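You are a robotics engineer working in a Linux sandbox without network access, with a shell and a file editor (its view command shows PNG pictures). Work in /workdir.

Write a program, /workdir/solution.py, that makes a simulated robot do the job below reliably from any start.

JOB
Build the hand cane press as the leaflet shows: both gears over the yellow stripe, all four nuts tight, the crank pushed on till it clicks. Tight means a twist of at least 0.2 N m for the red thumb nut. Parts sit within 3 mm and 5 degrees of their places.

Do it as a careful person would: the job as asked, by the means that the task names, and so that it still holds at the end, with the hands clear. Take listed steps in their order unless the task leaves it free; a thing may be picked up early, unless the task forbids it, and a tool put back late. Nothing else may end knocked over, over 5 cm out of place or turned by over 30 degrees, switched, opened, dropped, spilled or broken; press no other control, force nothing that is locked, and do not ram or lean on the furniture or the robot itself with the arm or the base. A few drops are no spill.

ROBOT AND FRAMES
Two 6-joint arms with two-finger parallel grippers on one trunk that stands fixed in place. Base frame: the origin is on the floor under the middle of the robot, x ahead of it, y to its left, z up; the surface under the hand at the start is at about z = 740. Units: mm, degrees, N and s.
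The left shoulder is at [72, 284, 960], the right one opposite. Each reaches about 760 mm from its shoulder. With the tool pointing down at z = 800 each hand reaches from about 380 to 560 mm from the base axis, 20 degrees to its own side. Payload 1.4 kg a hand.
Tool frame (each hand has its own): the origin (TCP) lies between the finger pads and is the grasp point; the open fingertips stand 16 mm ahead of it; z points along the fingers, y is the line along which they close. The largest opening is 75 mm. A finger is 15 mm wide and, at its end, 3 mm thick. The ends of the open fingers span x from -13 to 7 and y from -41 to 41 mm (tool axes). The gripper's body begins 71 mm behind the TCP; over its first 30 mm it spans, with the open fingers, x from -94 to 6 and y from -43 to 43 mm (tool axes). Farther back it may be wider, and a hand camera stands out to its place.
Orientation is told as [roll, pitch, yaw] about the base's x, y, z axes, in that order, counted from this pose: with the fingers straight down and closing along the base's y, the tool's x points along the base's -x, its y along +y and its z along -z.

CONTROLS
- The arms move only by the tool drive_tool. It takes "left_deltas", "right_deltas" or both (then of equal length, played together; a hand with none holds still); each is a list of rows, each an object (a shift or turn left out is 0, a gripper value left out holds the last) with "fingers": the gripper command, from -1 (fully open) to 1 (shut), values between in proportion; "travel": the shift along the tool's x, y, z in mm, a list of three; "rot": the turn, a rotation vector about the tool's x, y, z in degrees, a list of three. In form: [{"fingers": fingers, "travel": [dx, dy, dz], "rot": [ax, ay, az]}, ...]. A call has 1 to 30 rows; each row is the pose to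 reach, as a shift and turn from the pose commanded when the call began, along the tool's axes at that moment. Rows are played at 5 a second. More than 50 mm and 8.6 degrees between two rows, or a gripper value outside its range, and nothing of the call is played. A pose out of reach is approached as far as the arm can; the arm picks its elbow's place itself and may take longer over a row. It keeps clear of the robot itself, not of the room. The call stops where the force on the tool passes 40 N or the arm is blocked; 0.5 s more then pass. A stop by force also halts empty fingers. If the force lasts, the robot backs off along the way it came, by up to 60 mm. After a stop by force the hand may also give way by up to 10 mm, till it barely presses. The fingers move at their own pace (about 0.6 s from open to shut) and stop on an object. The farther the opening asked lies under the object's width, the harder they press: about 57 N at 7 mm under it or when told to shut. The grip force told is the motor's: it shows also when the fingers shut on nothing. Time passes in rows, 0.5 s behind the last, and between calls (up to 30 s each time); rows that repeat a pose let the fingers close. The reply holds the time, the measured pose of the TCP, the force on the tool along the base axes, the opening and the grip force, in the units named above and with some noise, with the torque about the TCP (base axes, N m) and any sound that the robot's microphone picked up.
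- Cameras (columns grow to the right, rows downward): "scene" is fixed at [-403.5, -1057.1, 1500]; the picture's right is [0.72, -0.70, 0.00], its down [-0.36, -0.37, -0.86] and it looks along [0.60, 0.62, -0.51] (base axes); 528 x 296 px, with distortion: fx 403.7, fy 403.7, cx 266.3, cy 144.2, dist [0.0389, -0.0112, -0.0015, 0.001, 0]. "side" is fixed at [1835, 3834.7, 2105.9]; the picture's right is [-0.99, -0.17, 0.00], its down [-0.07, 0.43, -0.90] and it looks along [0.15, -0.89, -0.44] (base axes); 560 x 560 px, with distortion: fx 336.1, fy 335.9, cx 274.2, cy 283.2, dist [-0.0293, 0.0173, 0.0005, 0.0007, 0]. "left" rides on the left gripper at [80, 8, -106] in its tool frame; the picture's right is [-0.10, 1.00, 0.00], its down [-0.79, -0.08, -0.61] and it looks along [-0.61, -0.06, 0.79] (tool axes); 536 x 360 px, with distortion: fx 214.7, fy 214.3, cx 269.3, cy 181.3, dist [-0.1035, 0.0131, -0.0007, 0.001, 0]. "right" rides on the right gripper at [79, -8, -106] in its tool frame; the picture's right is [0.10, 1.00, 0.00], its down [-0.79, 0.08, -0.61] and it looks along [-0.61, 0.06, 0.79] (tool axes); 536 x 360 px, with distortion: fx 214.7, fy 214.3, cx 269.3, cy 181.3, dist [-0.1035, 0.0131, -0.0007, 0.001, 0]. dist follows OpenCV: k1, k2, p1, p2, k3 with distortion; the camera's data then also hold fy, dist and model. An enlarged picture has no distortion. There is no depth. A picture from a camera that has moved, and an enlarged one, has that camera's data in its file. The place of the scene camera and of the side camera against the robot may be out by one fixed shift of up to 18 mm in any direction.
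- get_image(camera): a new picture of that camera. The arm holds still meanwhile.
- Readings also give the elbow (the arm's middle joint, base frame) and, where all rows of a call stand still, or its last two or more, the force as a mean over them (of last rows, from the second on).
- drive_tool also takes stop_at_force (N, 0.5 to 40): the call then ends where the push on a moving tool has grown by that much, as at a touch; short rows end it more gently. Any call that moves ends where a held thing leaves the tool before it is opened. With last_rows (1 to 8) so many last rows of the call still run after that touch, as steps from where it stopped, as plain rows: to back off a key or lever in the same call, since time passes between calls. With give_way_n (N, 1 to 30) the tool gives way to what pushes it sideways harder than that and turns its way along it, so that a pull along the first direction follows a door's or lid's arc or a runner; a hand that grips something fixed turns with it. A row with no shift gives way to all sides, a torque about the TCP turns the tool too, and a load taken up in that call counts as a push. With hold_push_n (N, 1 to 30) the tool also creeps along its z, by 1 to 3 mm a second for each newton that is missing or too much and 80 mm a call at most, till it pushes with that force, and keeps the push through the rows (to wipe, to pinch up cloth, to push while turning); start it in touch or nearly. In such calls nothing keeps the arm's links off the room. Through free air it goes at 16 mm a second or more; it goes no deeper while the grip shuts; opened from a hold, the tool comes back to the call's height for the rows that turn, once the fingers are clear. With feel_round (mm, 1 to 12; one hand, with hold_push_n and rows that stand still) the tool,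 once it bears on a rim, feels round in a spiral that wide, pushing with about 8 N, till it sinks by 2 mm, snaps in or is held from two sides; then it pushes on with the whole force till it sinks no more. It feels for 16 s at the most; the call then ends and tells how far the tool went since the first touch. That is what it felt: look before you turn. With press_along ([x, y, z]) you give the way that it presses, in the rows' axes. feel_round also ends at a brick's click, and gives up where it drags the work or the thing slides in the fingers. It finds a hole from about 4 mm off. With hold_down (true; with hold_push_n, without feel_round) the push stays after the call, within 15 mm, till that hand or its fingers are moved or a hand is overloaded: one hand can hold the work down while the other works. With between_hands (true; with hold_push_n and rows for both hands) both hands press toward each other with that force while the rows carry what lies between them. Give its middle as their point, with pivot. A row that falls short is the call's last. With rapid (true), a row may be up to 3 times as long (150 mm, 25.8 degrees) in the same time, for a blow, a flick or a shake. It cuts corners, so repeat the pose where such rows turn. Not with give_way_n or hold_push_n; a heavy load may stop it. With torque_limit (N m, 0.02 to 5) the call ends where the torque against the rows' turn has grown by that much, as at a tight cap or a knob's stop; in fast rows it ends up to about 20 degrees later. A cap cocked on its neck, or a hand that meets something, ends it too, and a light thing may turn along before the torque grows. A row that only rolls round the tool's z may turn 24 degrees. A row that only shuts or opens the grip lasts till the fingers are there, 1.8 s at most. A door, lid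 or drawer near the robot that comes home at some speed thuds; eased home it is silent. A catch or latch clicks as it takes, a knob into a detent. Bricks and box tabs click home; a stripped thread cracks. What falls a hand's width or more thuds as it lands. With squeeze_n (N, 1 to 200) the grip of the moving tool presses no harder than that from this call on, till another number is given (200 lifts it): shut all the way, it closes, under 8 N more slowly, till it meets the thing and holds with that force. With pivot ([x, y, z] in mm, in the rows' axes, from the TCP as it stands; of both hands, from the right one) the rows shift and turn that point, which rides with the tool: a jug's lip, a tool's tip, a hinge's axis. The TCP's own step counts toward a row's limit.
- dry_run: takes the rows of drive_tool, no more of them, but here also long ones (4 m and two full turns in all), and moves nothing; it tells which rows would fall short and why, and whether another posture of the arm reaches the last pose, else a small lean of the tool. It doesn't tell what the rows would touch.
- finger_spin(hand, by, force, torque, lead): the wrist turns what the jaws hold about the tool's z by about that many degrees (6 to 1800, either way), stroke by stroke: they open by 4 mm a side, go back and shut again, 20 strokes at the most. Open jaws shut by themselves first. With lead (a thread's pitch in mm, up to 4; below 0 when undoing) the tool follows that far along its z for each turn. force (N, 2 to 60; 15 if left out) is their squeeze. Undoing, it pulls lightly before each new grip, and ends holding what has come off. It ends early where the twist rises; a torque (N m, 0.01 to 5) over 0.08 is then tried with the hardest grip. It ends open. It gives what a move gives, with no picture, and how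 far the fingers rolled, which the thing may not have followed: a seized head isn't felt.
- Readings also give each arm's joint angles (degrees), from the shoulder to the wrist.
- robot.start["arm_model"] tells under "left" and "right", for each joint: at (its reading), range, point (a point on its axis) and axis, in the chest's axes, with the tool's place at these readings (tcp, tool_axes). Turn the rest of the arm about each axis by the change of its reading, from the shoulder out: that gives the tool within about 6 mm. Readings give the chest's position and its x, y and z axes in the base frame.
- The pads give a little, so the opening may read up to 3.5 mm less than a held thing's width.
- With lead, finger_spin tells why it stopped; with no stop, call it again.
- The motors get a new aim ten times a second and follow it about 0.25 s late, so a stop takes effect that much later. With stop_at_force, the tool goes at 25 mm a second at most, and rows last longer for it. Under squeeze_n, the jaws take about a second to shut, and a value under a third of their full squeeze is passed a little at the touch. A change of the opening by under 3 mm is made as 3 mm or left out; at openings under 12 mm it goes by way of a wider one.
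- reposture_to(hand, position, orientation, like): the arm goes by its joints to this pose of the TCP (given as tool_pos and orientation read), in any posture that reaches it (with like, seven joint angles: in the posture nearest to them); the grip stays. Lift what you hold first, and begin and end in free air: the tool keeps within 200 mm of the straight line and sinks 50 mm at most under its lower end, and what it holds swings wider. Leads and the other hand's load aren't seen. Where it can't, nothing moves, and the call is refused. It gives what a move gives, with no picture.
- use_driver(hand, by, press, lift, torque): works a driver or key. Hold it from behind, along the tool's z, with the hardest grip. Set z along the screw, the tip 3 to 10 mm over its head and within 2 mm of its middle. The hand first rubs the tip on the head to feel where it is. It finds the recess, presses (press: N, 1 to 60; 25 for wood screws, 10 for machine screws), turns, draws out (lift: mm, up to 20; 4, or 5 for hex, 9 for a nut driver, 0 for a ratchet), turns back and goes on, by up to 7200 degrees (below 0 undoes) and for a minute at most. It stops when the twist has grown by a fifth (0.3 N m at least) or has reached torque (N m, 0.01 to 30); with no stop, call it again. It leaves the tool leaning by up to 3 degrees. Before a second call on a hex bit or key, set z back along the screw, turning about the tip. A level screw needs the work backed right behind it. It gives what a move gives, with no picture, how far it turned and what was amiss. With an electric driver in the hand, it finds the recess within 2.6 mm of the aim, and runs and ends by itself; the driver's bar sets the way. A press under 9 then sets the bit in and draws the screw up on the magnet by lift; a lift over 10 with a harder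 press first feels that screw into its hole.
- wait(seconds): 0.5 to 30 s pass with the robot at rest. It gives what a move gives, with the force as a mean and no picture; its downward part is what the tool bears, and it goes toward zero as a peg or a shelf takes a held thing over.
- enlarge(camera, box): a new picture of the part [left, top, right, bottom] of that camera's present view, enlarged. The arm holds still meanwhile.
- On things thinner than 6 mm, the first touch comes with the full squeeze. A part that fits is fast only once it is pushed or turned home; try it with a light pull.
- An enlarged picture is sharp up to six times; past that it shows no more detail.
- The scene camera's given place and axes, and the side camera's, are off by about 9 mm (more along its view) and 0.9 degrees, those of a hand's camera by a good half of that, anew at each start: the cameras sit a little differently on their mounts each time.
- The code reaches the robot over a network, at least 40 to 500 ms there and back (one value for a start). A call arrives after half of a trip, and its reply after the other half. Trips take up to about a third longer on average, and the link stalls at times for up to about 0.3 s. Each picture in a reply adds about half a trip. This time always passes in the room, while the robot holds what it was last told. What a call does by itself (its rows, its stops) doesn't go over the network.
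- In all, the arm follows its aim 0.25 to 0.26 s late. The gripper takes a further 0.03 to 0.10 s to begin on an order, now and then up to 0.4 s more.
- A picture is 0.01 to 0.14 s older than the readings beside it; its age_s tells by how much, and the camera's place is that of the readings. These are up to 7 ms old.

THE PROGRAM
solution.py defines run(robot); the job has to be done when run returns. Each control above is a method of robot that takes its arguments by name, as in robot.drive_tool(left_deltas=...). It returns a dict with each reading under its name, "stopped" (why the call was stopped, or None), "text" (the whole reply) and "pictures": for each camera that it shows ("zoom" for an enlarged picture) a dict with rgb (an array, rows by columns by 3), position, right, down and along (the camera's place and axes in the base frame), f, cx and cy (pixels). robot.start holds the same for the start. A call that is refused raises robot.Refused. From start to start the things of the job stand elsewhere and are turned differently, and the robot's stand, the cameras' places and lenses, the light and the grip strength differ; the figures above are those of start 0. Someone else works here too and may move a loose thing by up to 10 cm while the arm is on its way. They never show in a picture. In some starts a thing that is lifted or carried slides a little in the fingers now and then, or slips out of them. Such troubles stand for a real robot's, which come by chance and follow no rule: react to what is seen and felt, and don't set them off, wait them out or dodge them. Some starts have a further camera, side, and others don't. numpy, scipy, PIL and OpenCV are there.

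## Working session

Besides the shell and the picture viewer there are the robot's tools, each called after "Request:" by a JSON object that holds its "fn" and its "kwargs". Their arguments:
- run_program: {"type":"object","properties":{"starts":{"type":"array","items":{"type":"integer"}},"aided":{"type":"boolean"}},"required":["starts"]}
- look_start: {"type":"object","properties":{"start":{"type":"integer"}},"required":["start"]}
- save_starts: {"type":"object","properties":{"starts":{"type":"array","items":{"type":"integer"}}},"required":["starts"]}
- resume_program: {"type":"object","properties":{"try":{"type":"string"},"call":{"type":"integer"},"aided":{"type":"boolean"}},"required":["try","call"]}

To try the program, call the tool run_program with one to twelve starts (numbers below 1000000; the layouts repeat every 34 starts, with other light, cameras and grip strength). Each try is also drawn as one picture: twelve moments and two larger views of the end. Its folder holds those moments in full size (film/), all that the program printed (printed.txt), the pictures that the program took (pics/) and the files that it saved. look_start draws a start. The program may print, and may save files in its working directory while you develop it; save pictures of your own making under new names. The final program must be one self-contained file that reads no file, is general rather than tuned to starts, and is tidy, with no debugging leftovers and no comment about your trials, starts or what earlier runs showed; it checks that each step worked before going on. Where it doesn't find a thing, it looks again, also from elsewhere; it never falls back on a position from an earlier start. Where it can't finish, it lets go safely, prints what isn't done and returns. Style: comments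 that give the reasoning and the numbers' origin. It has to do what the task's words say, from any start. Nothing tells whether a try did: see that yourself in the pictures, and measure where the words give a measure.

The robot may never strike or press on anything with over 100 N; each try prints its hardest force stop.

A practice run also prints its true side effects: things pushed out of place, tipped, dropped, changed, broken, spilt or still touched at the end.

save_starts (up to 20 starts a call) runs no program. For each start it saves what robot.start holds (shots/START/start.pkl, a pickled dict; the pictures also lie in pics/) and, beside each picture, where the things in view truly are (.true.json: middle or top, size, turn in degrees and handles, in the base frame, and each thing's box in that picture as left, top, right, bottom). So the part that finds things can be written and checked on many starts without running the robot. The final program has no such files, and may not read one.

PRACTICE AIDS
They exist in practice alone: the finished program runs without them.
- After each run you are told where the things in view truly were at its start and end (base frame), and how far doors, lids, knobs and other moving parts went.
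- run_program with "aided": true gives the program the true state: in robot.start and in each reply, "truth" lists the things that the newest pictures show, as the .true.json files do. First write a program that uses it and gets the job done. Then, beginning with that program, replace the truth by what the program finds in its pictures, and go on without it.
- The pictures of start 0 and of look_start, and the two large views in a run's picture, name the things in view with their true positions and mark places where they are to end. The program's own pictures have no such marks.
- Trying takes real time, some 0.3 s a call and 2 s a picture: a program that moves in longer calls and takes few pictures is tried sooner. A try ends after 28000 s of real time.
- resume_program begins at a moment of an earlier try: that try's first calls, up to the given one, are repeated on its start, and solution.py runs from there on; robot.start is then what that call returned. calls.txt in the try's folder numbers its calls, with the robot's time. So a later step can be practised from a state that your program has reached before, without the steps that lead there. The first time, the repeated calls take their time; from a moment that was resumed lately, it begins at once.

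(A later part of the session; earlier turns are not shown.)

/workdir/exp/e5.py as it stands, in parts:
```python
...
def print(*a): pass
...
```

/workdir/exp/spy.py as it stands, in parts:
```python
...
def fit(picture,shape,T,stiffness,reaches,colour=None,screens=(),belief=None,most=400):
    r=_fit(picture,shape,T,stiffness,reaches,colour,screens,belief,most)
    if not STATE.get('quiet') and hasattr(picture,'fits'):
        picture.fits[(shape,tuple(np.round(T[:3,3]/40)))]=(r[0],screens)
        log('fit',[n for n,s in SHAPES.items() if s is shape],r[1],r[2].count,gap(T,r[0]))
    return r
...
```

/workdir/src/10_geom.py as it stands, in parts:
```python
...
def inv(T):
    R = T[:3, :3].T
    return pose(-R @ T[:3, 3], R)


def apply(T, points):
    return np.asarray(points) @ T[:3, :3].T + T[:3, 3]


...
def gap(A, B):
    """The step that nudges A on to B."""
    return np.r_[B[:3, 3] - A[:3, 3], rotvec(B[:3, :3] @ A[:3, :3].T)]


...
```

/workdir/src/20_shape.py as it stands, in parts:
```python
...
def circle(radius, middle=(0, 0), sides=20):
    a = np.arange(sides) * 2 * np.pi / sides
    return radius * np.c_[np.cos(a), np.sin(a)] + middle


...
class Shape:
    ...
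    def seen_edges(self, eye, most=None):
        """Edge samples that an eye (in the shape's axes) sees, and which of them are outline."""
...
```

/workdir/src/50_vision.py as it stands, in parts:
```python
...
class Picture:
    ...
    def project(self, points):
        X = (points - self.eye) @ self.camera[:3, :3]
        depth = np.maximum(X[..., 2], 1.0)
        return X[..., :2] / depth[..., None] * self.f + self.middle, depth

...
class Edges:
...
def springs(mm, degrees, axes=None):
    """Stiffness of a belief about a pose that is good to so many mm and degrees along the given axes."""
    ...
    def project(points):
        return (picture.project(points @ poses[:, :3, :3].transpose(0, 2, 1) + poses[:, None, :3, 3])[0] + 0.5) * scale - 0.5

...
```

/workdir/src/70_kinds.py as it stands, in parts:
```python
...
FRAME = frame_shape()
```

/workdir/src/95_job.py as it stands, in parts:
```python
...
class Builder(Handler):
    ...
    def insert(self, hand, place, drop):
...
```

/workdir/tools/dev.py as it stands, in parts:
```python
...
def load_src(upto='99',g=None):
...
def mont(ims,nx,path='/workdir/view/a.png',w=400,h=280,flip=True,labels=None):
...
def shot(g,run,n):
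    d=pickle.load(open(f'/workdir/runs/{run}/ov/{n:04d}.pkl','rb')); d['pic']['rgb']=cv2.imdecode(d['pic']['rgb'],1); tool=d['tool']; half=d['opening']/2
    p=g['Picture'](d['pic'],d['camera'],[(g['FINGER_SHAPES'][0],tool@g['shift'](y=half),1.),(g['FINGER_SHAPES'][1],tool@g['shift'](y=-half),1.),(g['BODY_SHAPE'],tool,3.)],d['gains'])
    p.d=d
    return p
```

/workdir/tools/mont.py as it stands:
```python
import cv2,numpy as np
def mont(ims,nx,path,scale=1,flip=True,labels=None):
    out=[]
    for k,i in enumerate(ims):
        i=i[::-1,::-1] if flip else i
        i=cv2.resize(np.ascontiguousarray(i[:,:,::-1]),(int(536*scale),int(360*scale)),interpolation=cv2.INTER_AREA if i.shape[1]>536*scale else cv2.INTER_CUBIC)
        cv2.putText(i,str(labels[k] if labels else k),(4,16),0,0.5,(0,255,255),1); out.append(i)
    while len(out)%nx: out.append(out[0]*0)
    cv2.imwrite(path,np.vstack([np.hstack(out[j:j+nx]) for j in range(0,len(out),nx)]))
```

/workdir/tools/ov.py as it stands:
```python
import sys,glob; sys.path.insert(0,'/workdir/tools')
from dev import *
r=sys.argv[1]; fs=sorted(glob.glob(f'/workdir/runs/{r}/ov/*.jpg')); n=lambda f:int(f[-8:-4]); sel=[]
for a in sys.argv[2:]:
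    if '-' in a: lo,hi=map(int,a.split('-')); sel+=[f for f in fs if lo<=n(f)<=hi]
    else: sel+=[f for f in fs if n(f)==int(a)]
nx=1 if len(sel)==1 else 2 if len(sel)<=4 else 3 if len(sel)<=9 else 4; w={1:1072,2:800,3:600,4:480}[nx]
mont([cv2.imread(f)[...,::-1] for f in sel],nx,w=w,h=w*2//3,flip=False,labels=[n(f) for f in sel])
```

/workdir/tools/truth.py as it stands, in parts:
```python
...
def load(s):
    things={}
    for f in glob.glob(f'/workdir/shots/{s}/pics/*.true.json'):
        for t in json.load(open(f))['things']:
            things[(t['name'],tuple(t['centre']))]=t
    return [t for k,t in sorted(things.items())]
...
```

```bash
cd /workdir; cat runs/022_start2/log.txt | cut -c1-200 | head -90; python3 tools/ov.py 022_start2 113-135
```

```text
 112 fetch (nut>[ 64.  -30.  175.5])
 112   take nut@[ 432.1 -303.6  754.5] -1 .
 113     right arch [-13.1  41.5  88.8  61.  -11.8  91.3] miss [-3.4 -1.1 -2.1 -0.1  0.1 -0.5] dq [-0.25, -0.52, 1.41, -0.9, 0.08, 0.25]
 113     inspect right nut@[ 432.1 -303.6  754.5]
 114       fit ['nut'] 0.66 104 [ 0.2  0.4  3.4 -3.5  1.2  0.5]
 114       likeness nut 0.70 0.81
 115       fit ['nut'] 0.80 161 [ 0.3 -0.   1.2 -0.6  3.6 -0.2]
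 115       likeness nut 0.83 1.00
 115     inspect -> True
 116     right glide [ 448.7 -309.3  825.1] miss [-2.3 -1.8  0.3 -0.3  0.1 -0.2] F [-7.   0.7  0.6] open 43.00
 117     right glide [ 433.8 -305.3  767.1] miss [-1.9  0.8 -0.9  0.2  0.2  0.2] F [-0.4 -0.4  1.5] open 43.00
 117     right settle [ 433.8 -305.3  767.1] miss [-1.9  0.8 -0.9  0.2  0.2  0.2] F [-0.4 -0.4  1.5] open 43.00
 118     right grip 0 -> 25.60 57.2 moved [ 0.   1.1 -0.3 -0.1 -0.1 -0. ]
 119     right glide [ 431.9 -303.4  825.9] miss [ 0.3 -0.1 -0.4 -0.  -0.1 -0. ] F [-0.6 -0.4 -3.5] open 25.60
 119     check_hold right
 120       fit ['nut'] 0.32 143 [ 0.6  2.9  0.7  6.7 -2.1 -1.9]
 120       likeness nut 0.34 0.79
 120       fit ['nut'] 0.72 135 [ 0.2  2.5 -1.9  0.7 -0.9 -0.7]
 120       likeness nut 0.68 0.77
 120     check_hold -> True
 120   take -> (89,13)
 120 fetch -> (right,nut>[ 64.  -30.  175.5],0.00)
 121 right arch [ 36.8  39.4  56.2  71.5 -28.6 -66.1] miss [-0.4  0.4  3.4  0.2 -0.3  0.3] dq [0.07, -0.27, -0.29, 0.28, -0.02, -0.21]
 121 sight right T[440.1  86.7 740. ]
 122   fit ['frame'] 0.67 644 [-3.1  3.9  1.4  0.6  0.6  0.3]
 122 sight -> T[437.1  90.6 741.4]
 122 check_hold right T[437.1  90.6 741.4]
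 123   fit ['nut'] 0.48 135 [-0.   0.  -0.  -0.1  0.2 -0.1]
 123   likeness nut 0.37 0.77
 123   fit ['nut'] 0.48 134 [-0.   0.1 -0.  -0.1  0.2 -0. ]
 123   likeness nut 0.37 0.77
 123 check_hold -> True
 123 STATE high mouth [0.03, 0.77, 24.47] tilt [-0.4, -0.9] open 25.60 F [-2.6 -1.3 -2.2] held [ 2.6  0.1 11. ]
 124 right creep by [ -0.6  -0.  -10.5] left [-1.   1.8 -0.   0.3  0.4 -0.1] F [-0.2 -0.2  0.6]
 125 right creep by [-1.   1.8 -5. ] left [ 1.1 -1.   0.9 -0.5 -0.6  0.2] F [-4.4 -1.6 -0.2]
 126 right creep by [ 1.  -0.9 -3.1] left [-0.1 -0.4 -1.2 -0.   0.1 -0.1] F [2.9 0.6 2.8]
 126 sight right T[437.1  90.6 741.4]
 127   fit ['frame'] 0.67 633 [ 1.7 -1.8 -1.  -0.1 -0.  -0.3]
 127 sight -> T[438.7  88.8 740.4]
 127 check_hold right T[438.7  88.8 740.4]
 128   fit ['nut'] 0.47 135 [ 0.   0.1 -0.  -0.1 -0.1  0.1]
 128   likeness nut 0.36 0.77
 128   fit ['nut'] 0.47 134 [-0.   0.1 -0.  -0.1  0.   0.1]
 128   likeness nut 0.36 0.77
 128 check_hold -> True
 128 STATE hover mouth [-2.46, -0.63, 6.95] tilt [0.1, -0.0] open 25.60 F [2.9 0.6 2.8] held [ 2.6  0.1 11. ]
 128 TRIAL (0, 0)
 129 right creep by [ 0.6 -2.4 -4. ] left [-0.  -1.2 -1.  -0.2  0.   0.1] F [5.4 2.7 2.5]
 130 right creep by [ 0.  -1.2 -1. ] left [ 0.9 -1.4  0.3 -0.2  0.2 -0. ] F [2.7 1.8 2.1]
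 131 right creep by [ 0.9 -1.3 -1.2] left [-0.4  1.2 -1.2  0.1 -0.1 -0.2] F [-2.   0.2 -1.5]
 132 right creep by [-0.4  1.2 -2.8] left [-0.9 -1.9 -3.3 -0.4  0.5 -0.4] F [5.8 3.4 2.7]
 133 right creep by [-0.8 -1.8 -4.8] left [-1.3 -1.5 -3.9 -0.5  0.8  0.1] F [4.  2.2 4.7]
 134 right creep by [-1.2 -1.4 -5.4] left [-1.  -1.7 -4.9 -0.5  0.8 -0.1] F [-8.7 -5.1 -1.9]
 135 right creep by [-0.9 -1.6 -4.9] left [-1.  -1.7 -4.9 -0.4  0.7 -0.1] F [-3.3 -3.3  2.4]
 135 sight right T[438.7  88.8 740.4]
 136   fit ['frame'] 0.66 618 [-0.9 -0.1 -0.8 -0.1 -0.   0.1]
 136 sight -> T[437.8  88.8 739.6]
 136 check_hold right T[437.8  88.8 739.6]
 137   fit ['nut'] 0.46 136 [ 0.1 -0.1  0.1 -0.4 -0.1  0.1]
 137   likeness nut 0.35 0.77
 137   fit ['nut'] 0.47 135 [ 0.1 -0.1  0.  -0.4 -0.2  0.2]
 137   likeness nut 0.35 0.77
 137 check_hold -> True
 137 STATE down mouth [-2.42, 2.07, 2.43] tilt [0.5, -0.6] open 25.60 F [-3.3 -3.3  2.4] held [ 2.6  0.1 11. ]
 138 read pushed mouth [-1.47, 1.91, 2.58] tilt [0.6, -0.5] open 25.60 F [2.2 0.1 5.2] M [-0.08, 0.05, 0.01] t 208.20
 139 read wiggle(6, 0) mouth [-0.49, 3.05, 2.19] tilt [0.1, -0.1] open 25.60 F [-10.4  -5.5  -0.3] M [0.04, -0.05, -0.01] t 209.50
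 140 read wiggle(0, 6) mouth [-2.6, 1.37, 2.35] tilt [0.1, 0.0] open 25.60 F [2.3 0.9 6.2] M [-0.04, 0.11, 0.02] t 210.60
 141 read wiggle(-6, 0) mouth [-2.06, 0.99, 2.88] tilt [1.1, -1.3] open 25.60 F [6.2 3.6 7. ] M [-0.05, 0.04, -0.02] t 211.80
 142 read wiggle(0, -6) mouth [0.03, 2.6, 2.52] tilt [1.2, -1.5] open 25.60 F [-3.9 -1.2  2.2] M [0.02, -0.09, -0.09] t 212.90
 143 read wiggle(0, 0) mouth [-1.21, 1.69, 2.5] tilt [0.9, -1.1] open 25.60 F [-4.6 -4.4  1.6] M [0.06, -0.04, 0.05] t 214.00
 143 sight right T[437.8  88.8 739.6]
 144   fit ['frame'] 0.66 620 [-0.5 -0.7 -0.3 -0.   0.2 -0.1]
 144 sight -> T[437.3  88.1 739.3]
 144 check_hold right T[437.3  88.1 739.3]
 145   fit ['nut'] 0.46 136 [ 0.  -0.1  0.1 -0.6  0.   0. ]
 145   likeness nut 0.35 0.77
 145   fit ['nut'] 0.45 136 [ 0.  -0.1  0.  -0.5 -0.1  0.1]
 145   likeness nut 0.35 0.77
 145 check_hold -> True
 145 STATE wiggled mouth [-2.34, 1.89, 2.38] tilt [0.9, -1.3] open 25.60 F [-4.6 -4.4  1.6] held [ 2.6  0.1 11. ]
 146 right creep by [-1.4 -2.1  0.7] left [-1.   0.5 -0.3  0.1  0.1  0.1] F [-11.2  -5.7  -3.7]
 147 right creep by [-1.   0.5  2.7] left [ 1.  -0.   0.5  0.  -0.4 -0. ] F [-2.  -0.8 -1.5]
 147 sight right T[437.3  88.1 739.3]
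 148   fit ['frame'] 0.68 616 [ 0.7  1.2  1.5  0.2 -0.1 -0. ]
 148 sight -> T[438.1  89.3 740.9]
 148 check_hold right T[438.1  89.3 740.9]
 149   fit ['nut'] 0.48 136 [ 0.1 -0.2  0.1 -0.7 -0.2  0.1]
 149   likeness nut 0.37 0.77
 149   fit ['nut'] 0.48 136 [ 0.1 -0.2  0.1 -0.7 -0.2  0. ]
 149   likeness nut 0.37 0.77
```

View /workdir/view/a.png

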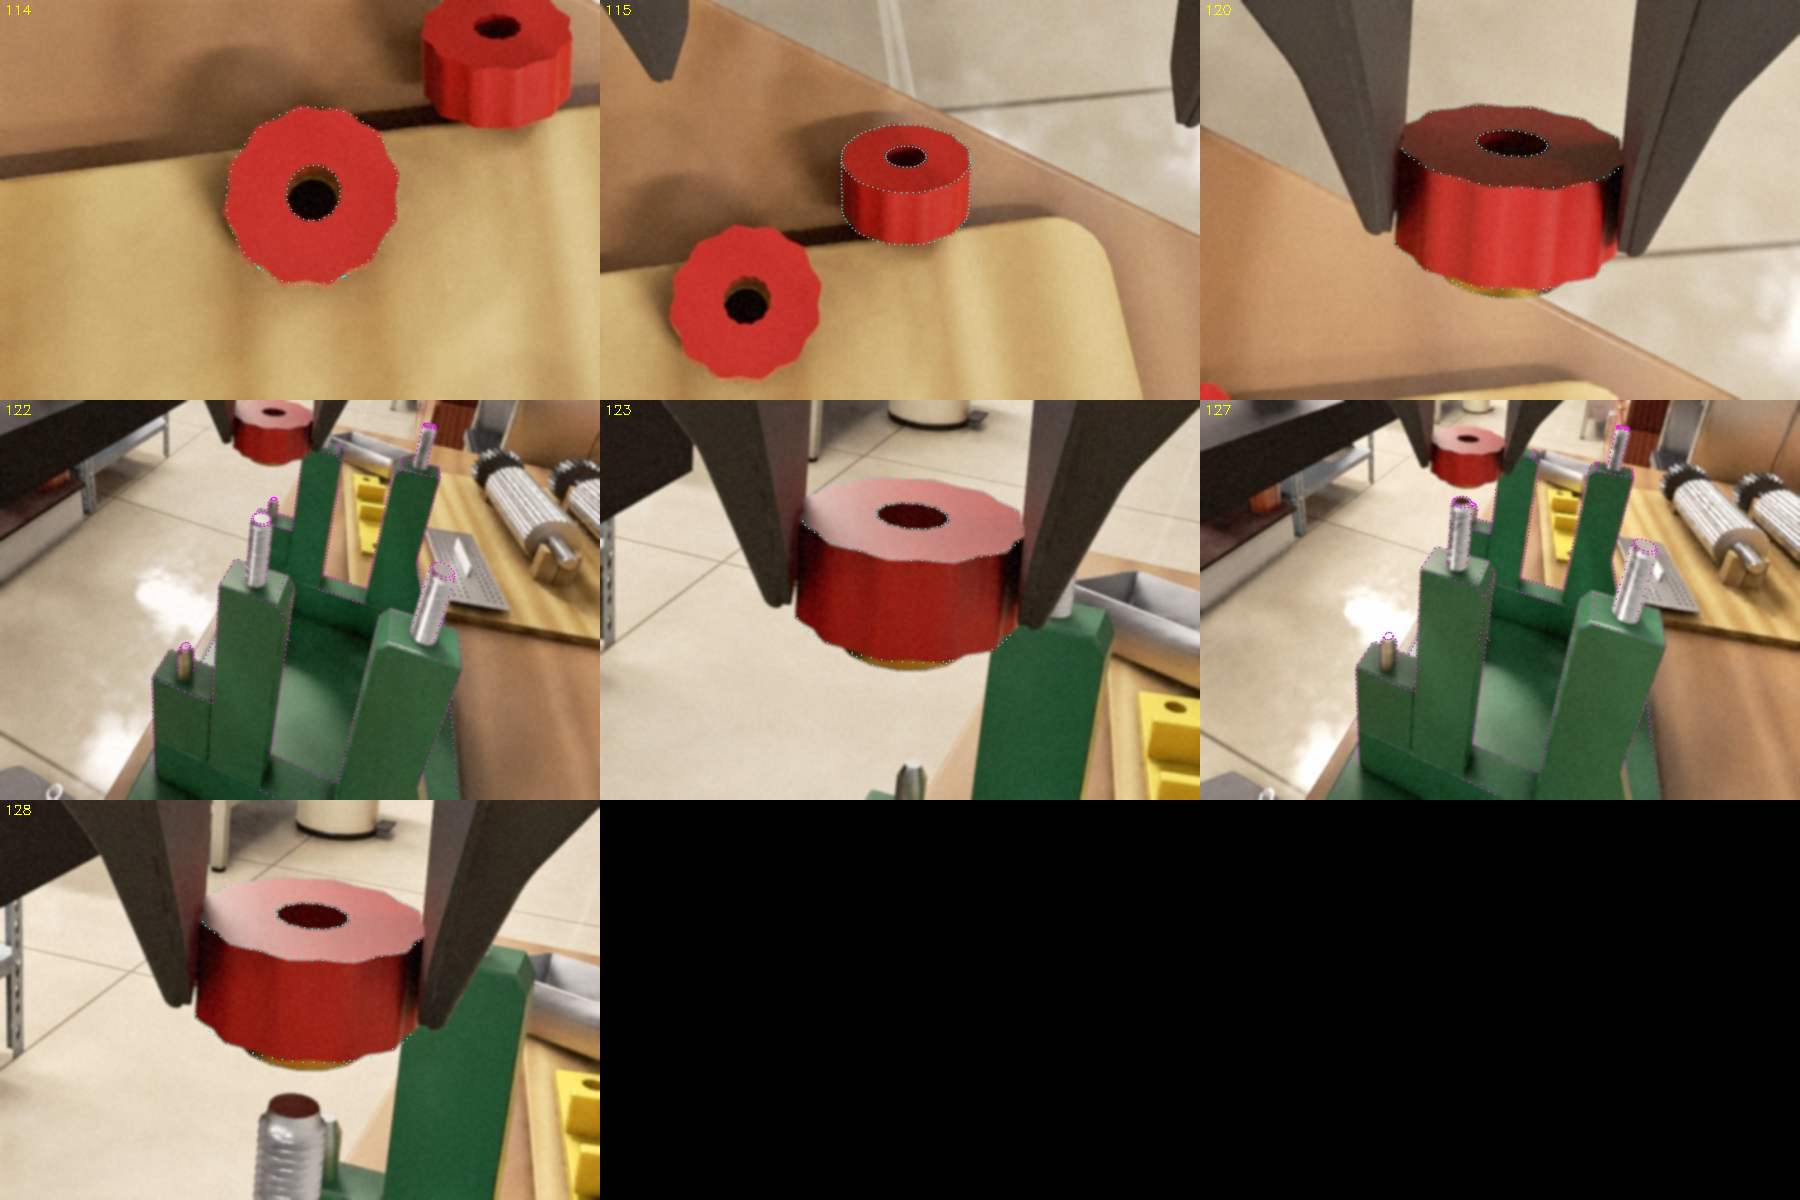

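```bash
cd /workdir; grep -v "likeness\|'nut'\|check_hold\|sight " runs/022_start2/log.txt | cut -c1-170 | sed -n '38,200p' | sed 's/right //; s/open 25.60 //; s/held.*//'; python3 tools/ov.py 022_start2 137 145 159 167 181 189 203 211 225 233 238-250
```

```text
 145 STATE wiggled mouth [-2.34, 1.89, 2.38] tilt [0.9, -1.3] F [-4.6 -4.4  1.6] 
 146 creep by [-1.4 -2.1  0.7] left [-1.   0.5 -0.3  0.1  0.1  0.1] F [-11.2  -5.7  -3.7]
 147 creep by [-1.   0.5  2.7] left [ 1.  -0.   0.5  0.  -0.4 -0. ] F [-2.  -0.8 -1.5]
 148   fit ['frame'] 0.68 616 [ 0.7  1.2  1.5  0.2 -0.1 -0. ]
 149 STATE up mouth [-0.28, -1.46, 3.93] tilt [-0.2, 0.5] F [-2.  -0.8 -1.5] 
 149 TRIAL (1.2, 0)
 150 creep by [ 1.3 -1.5 -1. ] left [-1.   0.3  0.3  0.2  0.  -0.1] F [6.2 4.  1.3]
 151 creep by [-1.   0.2  0.2] left [-0.  -0.7  0.3 -0.1 -0.1  0.3] F [5.4 2.8 1.3]
 152 creep by [-0.1 -0.6 -1.2] left [ 0.1 -0.8 -0.7 -0.  -0.   0. ] F [5.6 3.7 4.1]
 153 creep by [ 0.1 -0.8 -2.2] left [ 0.9 -1.7 -2.  -0.2  0.4 -0.3] F [7.9 4.6 6.4]
 154 creep by [ 0.9 -1.6 -3.5] left [-0.3 -0.3 -3.  -0.4  0.2  0.2] F [0.2 0.6 4.4]
 155 creep by [-0.3 -0.2 -4.5] left [ 0.5 -1.5 -4.3 -0.4  0.2 -0.1] F [3.6 1.5 7.8]
 156 creep by [ 0.5 -1.4 -4.3] left [ 0.1 -1.5 -4.  -0.4  0.3 -0.1] F [ 6.3  3.4 11.1]
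 157   fit ['frame'] 0.68 608 [ 0.4 -0.4 -1.4 -0.2 -0.   0. ]
 158 STATE down mouth [-1.16, -0.0, 2.28] tilt [0.6, -0.3] F [ 6.3  3.4 11.1] 
 159 read pushed mouth [-0.02, -0.33, 2.35] tilt [0.5, -0.2] F [-7.4 -3.8  1.2] M [0.05, -0.05, -0.02] t 228.70
 160 read wiggle(6, 0) mouth [0.95, 0.75, 2.86] tilt [0.1, 0.4] F [5.3 3.4 5.9] M [-0.03, 0.07, 0.06] t 229.80
 161 read wiggle(0, 6) mouth [-1.65, -1.22, 2.71] tilt [0.0, 0.6] F [3.8 0.7 5.5] M [-0.03, 0.09, 0.05] t 230.90
 162 read wiggle(-6, 0) mouth [-1.19, -1.33, 3.03] tilt [0.9, -0.6] F [4.9 2.  5.5] M [-0.05, 0.05, -0.02] t 232.00
 163 read wiggle(0, -6) mouth [1.11, 0.34, 2.68] tilt [1.0, -0.8] F [-5.2 -1.9  1.5] M [0.02, -0.06, -0.04] t 233.10
 164 read wiggle(0, 0) mouth [0.03, -0.18, 2.45] tilt [0.7, -0.3] F [-5.8 -3.   0.5] M [0.1, -0.05, 0.07] t 234.20
 165   fit ['frame'] 0.68 610 [-0.3 -0.6  0.  -0.   0.1 -0.1]
 166 STATE wiggled mouth [-1.42, 0.1, 2.34] tilt [0.7, -0.4] F [-5.8 -3.   0.5] 
 167 creep by [ 0.1 -2.4  0.7] left [-0.6  0.6  0.  -0.  -0.2  0. ] F [-6.4 -2.4 -2.7]
 168 creep by [-0.6  0.5  3. ] left [-0.4 -0.8 -0.6  0.2  0.1  0.3] F [ 1.7  2.  -0.8]
 169   fit ['frame'] 0.67 617 [-0.6  1.8  1.6  0.1 -0.1  0.2]
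 170 STATE up mouth [0.93, 1.44, 4.7] tilt [-0.3, 0.0] F [ 1.7  2.  -0.8] 
 170 TRIAL (0, 2.0)
 171 creep by [ 0.6  0.9 -1.7] left [-1.4 -0.9 -0.8 -0.4  0.6 -0.3] F [-4.6 -2.9 -0.4]
 172 creep by [-1.3 -0.8 -0.8] left [-1.3  0.4  1.6  0.  -0.   0. ] F [-9.8 -5.6 -3.7]
 173 creep by [-1.3  0.4  0.1] left [ 0.3  0.5 -0.9  0.1 -0.1 -0. ] F [ 2.4  0.7 -0.8]
 174 creep by [ 0.3  0.5 -2.4] left [ 0.3  0.6 -2.6 -0.3  0.2 -0. ] F [10.1  7.   3.2]
 175 creep by [ 0.4  0.6 -4.1] left [ 0.2  0.5 -3.1 -0.2  0.2 -0. ] F [-1.4 -1.6  1.7]
 176 creep by [ 0.3  0.5 -4.6] left [ 0.3  0.5 -4.2 -0.3 -0.   0.1] F [-2.3 -0.3  2.7]
 177 creep by [ 0.3  0.5 -4.2] left [ 0.4 -0.1 -3.9 -0.3  0.1  0. ] F [4.7 1.7 8.8]
 178   fit ['frame'] 0.66 617 [-0.5  0.1 -1.6 -0.   0.1  0. ]
 179 STATE down mouth [-1.03, 1.71, 2.3] tilt [0.4, -0.1] F [4.7 1.7 8.8] 
 180 read pushed mouth [0.81, 2.05, 2.64] tilt [0.2, -0.1] F [-3.6 -1.3  2.2] M [-0.02, 0.02, -0.02] t 249.10
 181 read wiggle(6, 0) mouth [1.81, 3.15, 2.65] tilt [-0.3, 0.7] F [-6.5 -3.3  1.6] M [-0.06, 0.02, -0.02] t 250.20
 182 read wiggle(0, 6) mouth [-0.51, 1.32, 2.6] tilt [-0.3, 0.8] F [3.6 0.3 6.1] M [-0.07, 0.18, 0.02] t 251.40
 183 read wiggle(-6, 0) mouth [-0.35, 1.25, 2.82] tilt [0.6, -0.5] F [6.5 2.1 6.5] M [-0.09, 0.09, -0.02] t 252.50
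 184 read wiggle(0, -6) mouth [1.75, 2.93, 2.47] tilt [0.7, -0.7] F [-3.4 -1.1  2.1] M [-0.03, -0.05, -0.04] t 253.60
 185 read wiggle(0, 0) mouth [0.4, 1.77, 2.54] tilt [0.5, -0.5] F [-6.3 -3.4  1. ] M [0.05, -0.05, 0.01] t 254.70
 186   fit ['frame'] 0.66 619 [ 0.4 -1.  -0.1 -0.1  0.1 -0.1]
 187 STATE wiggled mouth [-1.47, 1.85, 2.35] tilt [0.6, -0.4] F [-6.3 -3.4  1. ] 
 188 creep by [ 0.3 -1.3  0.7] left [ 0.2  0.4 -0.2  0.3 -0.   0. ] F [-6.5 -3.5 -2.4]
 189 creep by [0.2 0.3 2.8] left [ 0.4 -0.2  1.   0.1 -0.2  0.1] F [-3.8 -2.5 -2.2]
 190   fit ['frame'] 0.67 627 [ 0.   0.7  1.6  0.2 -0.1  0. ]
 191 STATE up mouth [-0.65, 2.11, 3.43] tilt [-0.3, 0.2] F [-3.8 -2.5 -2.2] 
 191 TRIAL (-2.5, 0)
 192 creep by [-2.2  1.7 -0.4] left [-1.  -0.2  0.1 -0.1  0.2  0.1] F [11.3  5.3  2.9]
 193 creep by [-1.  -0.2  0.1] left [-0.1  1.8  0.2  0.1 -0.1 -0.1] F [-7.5 -3.7 -3.4]
 194 creep by [-0.2  1.8 -1.3] left [ 0.4  0.4 -0.5  0.1 -0.2  0.1] F [5.8 3.2 4.7]
 195 creep by [ 0.3  0.4 -2. ] left [ 0.2  0.3 -1.9 -0.3  0.1  0. ] F [5.3 2.5 3.8]
 196 creep by [ 0.2  0.4 -3.4] left [-0.2 -0.5 -3.2 -0.4  0.1  0.1] F [-1.   0.1  2.5]
 197 creep by [-0.2 -0.4 -4.6] left [-1.5  0.6 -4.3 -0.5  0.2  0.2] F [3.3 2.2 8.5]
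 198 creep by [-1.4  0.7 -4.2] left [-0.1 -0.8 -3.9 -0.3  0.1  0.1] F [-9.2 -7.3  1.5]
 199   fit ['frame'] 0.67 611 [-1.1  0.7 -1.6 -0.1  0.1  0.1]
 200 STATE down mouth [-3.62, 0.7, 2.25] tilt [0.5, -0.2] F [-9.2 -7.3  1.5] 
 201 read pushed mouth [-2.26, 0.78, 2.68] tilt [0.3, -0.3] F [-0.3  0.   4.1] M [-0.02, 0.04, -0.03] t 269.70
 202 read wiggle(6, 0) mouth [-1.05, 2.39, 2.39] tilt [-0.2, 0.4] F [-6.7 -3.7  1.1] M [-0.04, 0.01, -0.02] t 270.80
 203 read wiggle(0, 6) mouth [-2.98, 0.85, 2.85] tilt [-0.2, 0.5] F [4.6 0.6 6.9] M [-0.06, 0.12, -0.01] t 271.90
 204 read wiggle(-6, 0) mouth [-2.82, 0.57, 2.97] tilt [0.8, -0.8] F [5.6 2.5 7. ] M [-0.15, 0.06, -0.03] t 273.00
 205 read wiggle(0, -6) mouth [-0.61, 2.35, 2.62] tilt [0.9, -1.0] F [-2.7 -1.7  2.1] M [-0.05, -0.06, -0.05] t 274.10
 206 read wiggle(0, 0) mouth [-2.26, 1.31, 2.38] tilt [0.7, -0.8] F [-5.9 -3.7  0.9] M [0.02, 0.0, 0.02] t 275.30
 207   fit ['frame'] 0.66 612 [ 0.4 -1.  -0.  -0.1  0.1 -0.1]
 208 STATE wiggled mouth [-4.16, 0.71, 2.21] tilt [0.7, -0.8] F [-5.9 -3.7  0.9] 
 209 creep by [-0.4 -1.4  0.8] left [-0.9 -0.3 -0.1 -0.   0.1 -0.1] F [-5.4 -3.2 -2.8]
 210 creep by [-0.8 -0.3  2.9] left [ 0.6  1.   2.3  0.2 -0.6  0.4] F [-1.4 -1.3 -1.9]
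 211   fit ['frame'] 0.69 607 [ 0.9 -0.1  1.7  0.1 -0.1 -0.1]
 212 STATE up mouth [-2.26, -1.28, 2.32] tilt [-1.9, 0.3] F [-1.4 -1.3 -1.9] 
 212 TRIAL (0, 0)
 213 creep by [ 1.3 -2.8  0.5] left [-0.9 -0.7  1.1 -0.2  0.6 -0.2] F [-1.1  0.3  0. ]
 214 creep by [-0.8 -0.7  1.1] left [ 0.1 -1.2 -1.   0.1  0.2 -0.2] F [ 0.1 -0.1 -0.5]
 215 creep by [ 0.1 -1.2 -2.5] left [-1.1 -0.1 -3.1 -0.   0.2  0. ] F [0.4 0.  0.3]
 216 creep by [-1.1 -0.1 -4.6] left [ 0.1 -0.8 -2.1 -0.2  0.2 -0.1] F [7.1 4.  3.9]
 217 creep by [ 0.1 -0.7 -3.6] left [ 0.5 -1.1 -2.6 -0.2  0.3 -0.1] F [-6.4 -3.4  1.2]
 218 creep by [ 0.5 -1.  -4.1] left [-0.3 -0.6 -4.3 -0.6  0.1  0.1] F [3.4 1.5 5.5]
 219 creep by [-0.3 -0.4 -4.3] left [ 1.  -2.3 -3.7 -0.6  0.1 -0.1] F [3.1 0.8 8.6]
 220   fit ['frame'] 0.68 600 [-0.7  0.5 -1.6 -0.1 -0.   0.2]
 221 STATE down mouth [-2.54, -0.03, 2.26] tilt [0.8, -0.1] F [3.1 0.8 8.6] 
 222 read pushed mouth [-1.2, -0.12, 2.42] tilt [0.4, -0.3] F [-5.2 -3.8  0.2] M [0.04, -0.05, 0.03] t 290.90
 223 read wiggle(6, 0) mouth [0.05, 1.34, 2.44] tilt [-0.3, 0.6] F [-1.5 -1.   4.8] M [-0.09, 0.09, -0.06] t 292.00
 224 read wiggle(0, 6) mouth [-2.07, -0.28, 2.49] tilt [-0.3, 0.6] F [4.8 1.3 6.9] M [-0.08, 0.12, -0.01] t 293.10
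 225 read wiggle(-6, 0) mouth [-2.03, -0.63, 2.9] tilt [0.7, -0.7] F [5.7 2.5 6.5] M [-0.05, 0.1, -0.04] t 294.30
 226 read wiggle(0, -6) mouth [0.28, 1.24, 2.55] tilt [0.8, -0.9] F [-1.1 -0.8  3.1] M [0.0, -0.05, -0.05] t 295.40
 227 read wiggle(0, 0) mouth [-1.47, -0.2, 2.42] tilt [0.6, -0.6] F [-4.6 -3.   1.4] M [0.09, -0.06, 0.02] t 296.50
 228   fit ['frame'] 0.67 606 [ 0.5 -0.9  0.1 -0.1  0.  -0.1]
 229 STATE wiggled mouth [-2.91, 0.04, 2.1] tilt [0.6, -0.6] F [-4.6 -3.   1.4] 
 229 stroke -15 140
 230 read turned 46.666666666666664 mouth [-1.91, 1.97, 2.94] tilt [0.8, -0.3] F [5.2 3.8 6.8] M [-0.05, 0.09, 0.12] t 299.50
 231 read turned 93.33333333333333 mouth [-1.39, 3.25, 2.74] tilt [1.3, -0.8] F [-3.6 -5.2  1.1] M [0.11, -0.04, 0.08] t 301.80
 232 read turned 140.0 mouth [0.84, 4.63, 1.34] tilt [0.6, -1.0] F [ -5.6 -11.1  -3.4] M [0.09, -0.03, 0.03] t 304.10
 233   fit ['frame'] 0.68 721 [-1.8 -3.7  0.  -1.2 -0.4  0.1]
 234 STATE turned mouth [0.98, 6.61, -2.47] tilt [1.9, 0.4] F [ -5.6 -11.1  -3.4] 
 235 read pulled mouth [0.01, 6.77, 7.6] tilt [1.9, -0.5] F [3.5 4.8 0. ] M [-0.02, 0.06, 0.01] t 306.60
 236 read down again mouth [0.25, 2.72, 2.09] tilt [2.0, 0.6] F [3.6 5.2 5.8] M [-0.03, 0.13, 0.0] t 308.10
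 238 !! drive_tool None heard: thud
 238 grip 42 -> 41.80 0.1 moved [-0.1  0.1  0.  -0.  -0.   0. ]
 241 settle [412.8  19.8 937.5] miss [-0.2  0.3 -0.9 -0.1  0.  -0.2] F [4.5 2.5 1. ] open 41.80
 243 grip 0 -> 7.10 46.8 moved [-0.5 -1.3  0.3 -0.   0.1  0. ]
```

View /workdir/view/a.png

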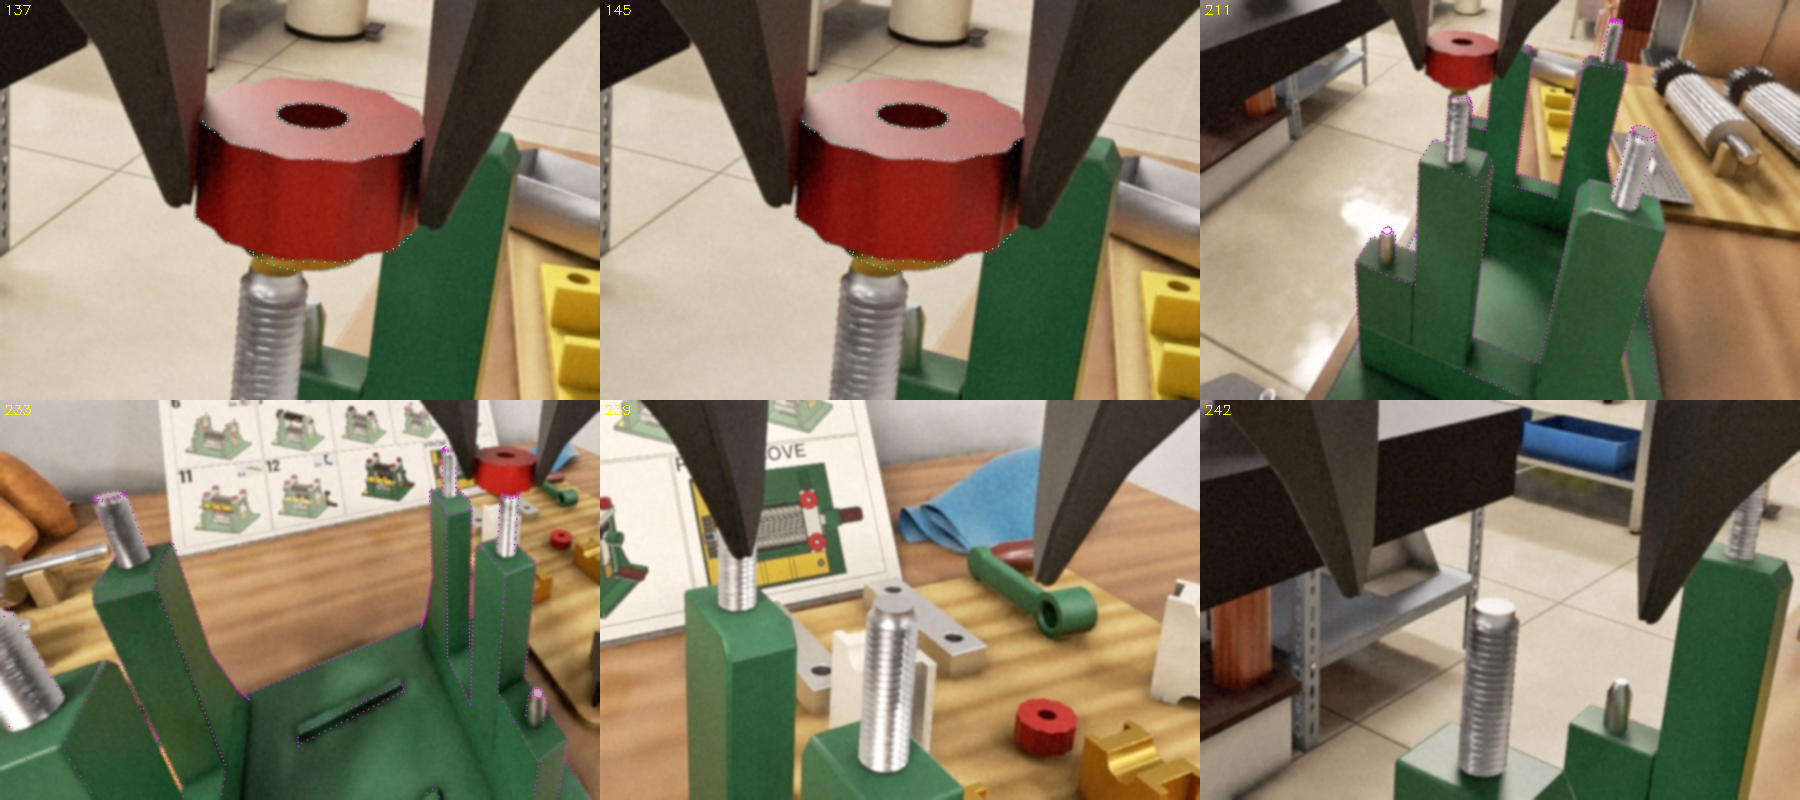

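```bash
cd /workdir; cat > /tmp/a.py <<'EOF'
import sys; sys.path.insert(0,'/workdir/tools')
from dev import *
g=load_src('99'); globals().update({k:v for k,v in g.items() if k[0]!='_'})
ims=[]
def big(p,S,T,c,half,im=None,k=6):
    u0=p.project(c)[0]; h=int(half*p.f/p.project(c)[1]); x0,y0=(u0-h).astype(int)
    M=np.array([[k,0,-k*x0],[0,k,-k*y0]],float)
    if im is None: im=cv2.warpAffine((255*np.clip(p.rgb/255,0,1)**.8).astype(np.uint8),M,(2*h*k,2*h*k),flags=cv2.INTER_CUBIC)
    e,_=S.seen_edges(apply(inv(T),p.eye))
    for a,b in ((p.project(apply(T,S.points[e]))[0]-(x0,y0))*k).round().astype(int): cv2.circle(im,(int(a),int(b)),1,(255,0,255),-1)
    return im
for nf,n in ((127,128),(136,137),(233,239),(241,242)):
    try: pf=shot(g,'022_start2',nf)
    except: pf=None
    p=shot(g,'022_start2',n); press=p.d['press']
    q=pf if nf<200 else p
    T,s,e=fit(q,FRAME,press,springs(5,.8),(24,14,9,6,4,3),'green',most=700); print(s,gap(press,T),p.f,p.size,p.project(apply(T,(64,-30,181)))[1])
    ims.append(big(p,FRAME,T,apply(T,(64,-30,178)),14))
p=shot(g,'022_start2',114); ims.append(cv2.resize((p.rgb[80:220,240:380]*1).astype(np.uint8),None,fx=4,fy=4))
p=shot(g,'022_start2',120); ims.append(p.rgb.astype(np.uint8))
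mont(ims,3,w=600,h=600)
EOF
python3 /tmp/a.py
```

```text
0.6671457090513424 [-1.34  2.13  0.38  0.5   0.53  0.02] 1038.9 [536 357] 135.2540540189505
0.6440726642493635 [-2.31  2.12 -0.46  0.38  0.51  0.13] 1038.9 [536 357] 134.46597944760288
0.6194121120724012 [-4.25  0.66  1.89 -0.37  0.14  0.02] 801.1 [536 357] 133.49337535542696
0.567794045425332 [-2.46  1.94  1.73  0.61  0.68  0.27] 785.2 [536 357] 131.3356383032055
```

View /workdir/view/a.png

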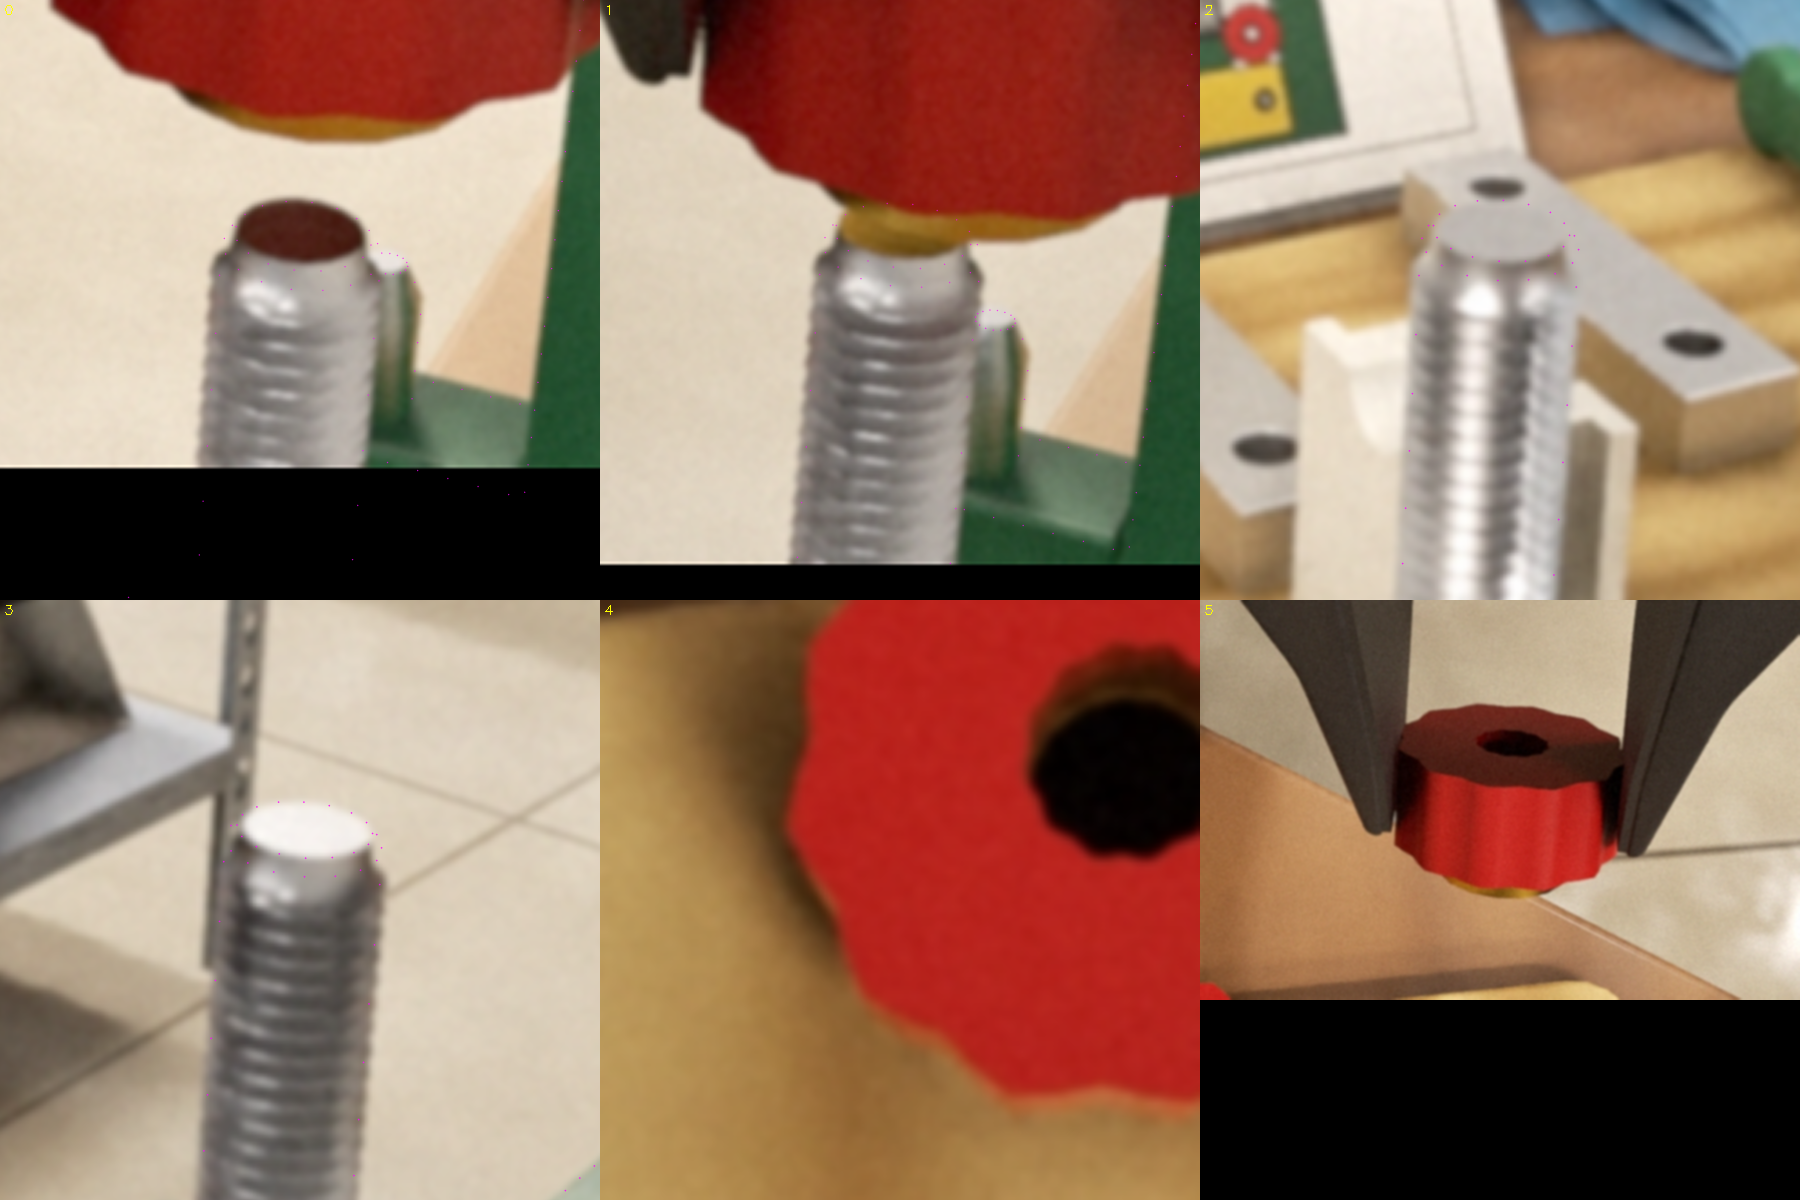

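```bash
cd /workdir; cat tools/truth.py; python3 - <<'EOF'
import json,glob
seen={}
for f in glob.glob('/workdir/shots/*/pics/*.true.json')[:40]:
    d=json.load(open(f)); d=d if isinstance(d,list) else d.get('things',d)
    for t in d:
        seen.setdefault(t['name'],[]).append(tuple(t.get('size',())))
import collections
for k,v in seen.items(): print(k,collections.Counter(v).most_common(3))
EOF
```

```text
import json,glob,sys,pickle,os,numpy as np
def load(s):
    things={}
    for f in glob.glob(f'/workdir/shots/{s}/pics/*.true.json'):
        for t in json.load(open(f))['things']:
            things[(t['name'],tuple(t['centre']))]=t
    return [t for k,t in sorted(things.items())]
if __name__=='__main__':
  names=set()
  for s in range(34):
    T=load(s)
    d=pickle.load(open(f'shots/{s}/start.pkl','rb'))
    fr=[t for t in T if 'frame' in t['name']][0]
    names|={t['name'] for t in T}
    print(s,len(T),'frame',fr['centre'][:2],fr['yaw'],'|',' '.join(f"{t['name'].split()[0]}:t{t['tilt']}z{t['foot_top_z'][0]:.0f}" for t in T if (t['tilt']!=0 or t['foot_top_z'][0]<745) and 'frame' not in t['name'] and not ('roller' in t['name'] and t['tilt']==90 and t['foot_top_z'][0]==753)))
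  print(names)
short-shafted roller [((53.0, 53.0, 172.0), 40)]
hand press frame [((200.0, 160.0, 182.0), 40)]
long-shafted roller [((53.0, 53.0, 197.0), 40)]
juice pan [((108.0, 58.0, 26.0), 40)]
pulp strainer [((98.0, 48.0, 21.0), 40)]
feed plate [((148.0, 31.0, 24.0), 40)]
brass bearing block [((25.0, 40.0, 28.0), 80)]
white spacer block [((25.0, 40.0, 54.0), 80)]
black top block [((25.0, 40.0, 26.0), 80)]
clamp bridge [((22.0, 88.0, 14.0), 80)]
red thumb nut [((25.0, 25.0, 16.0), 80)]
```

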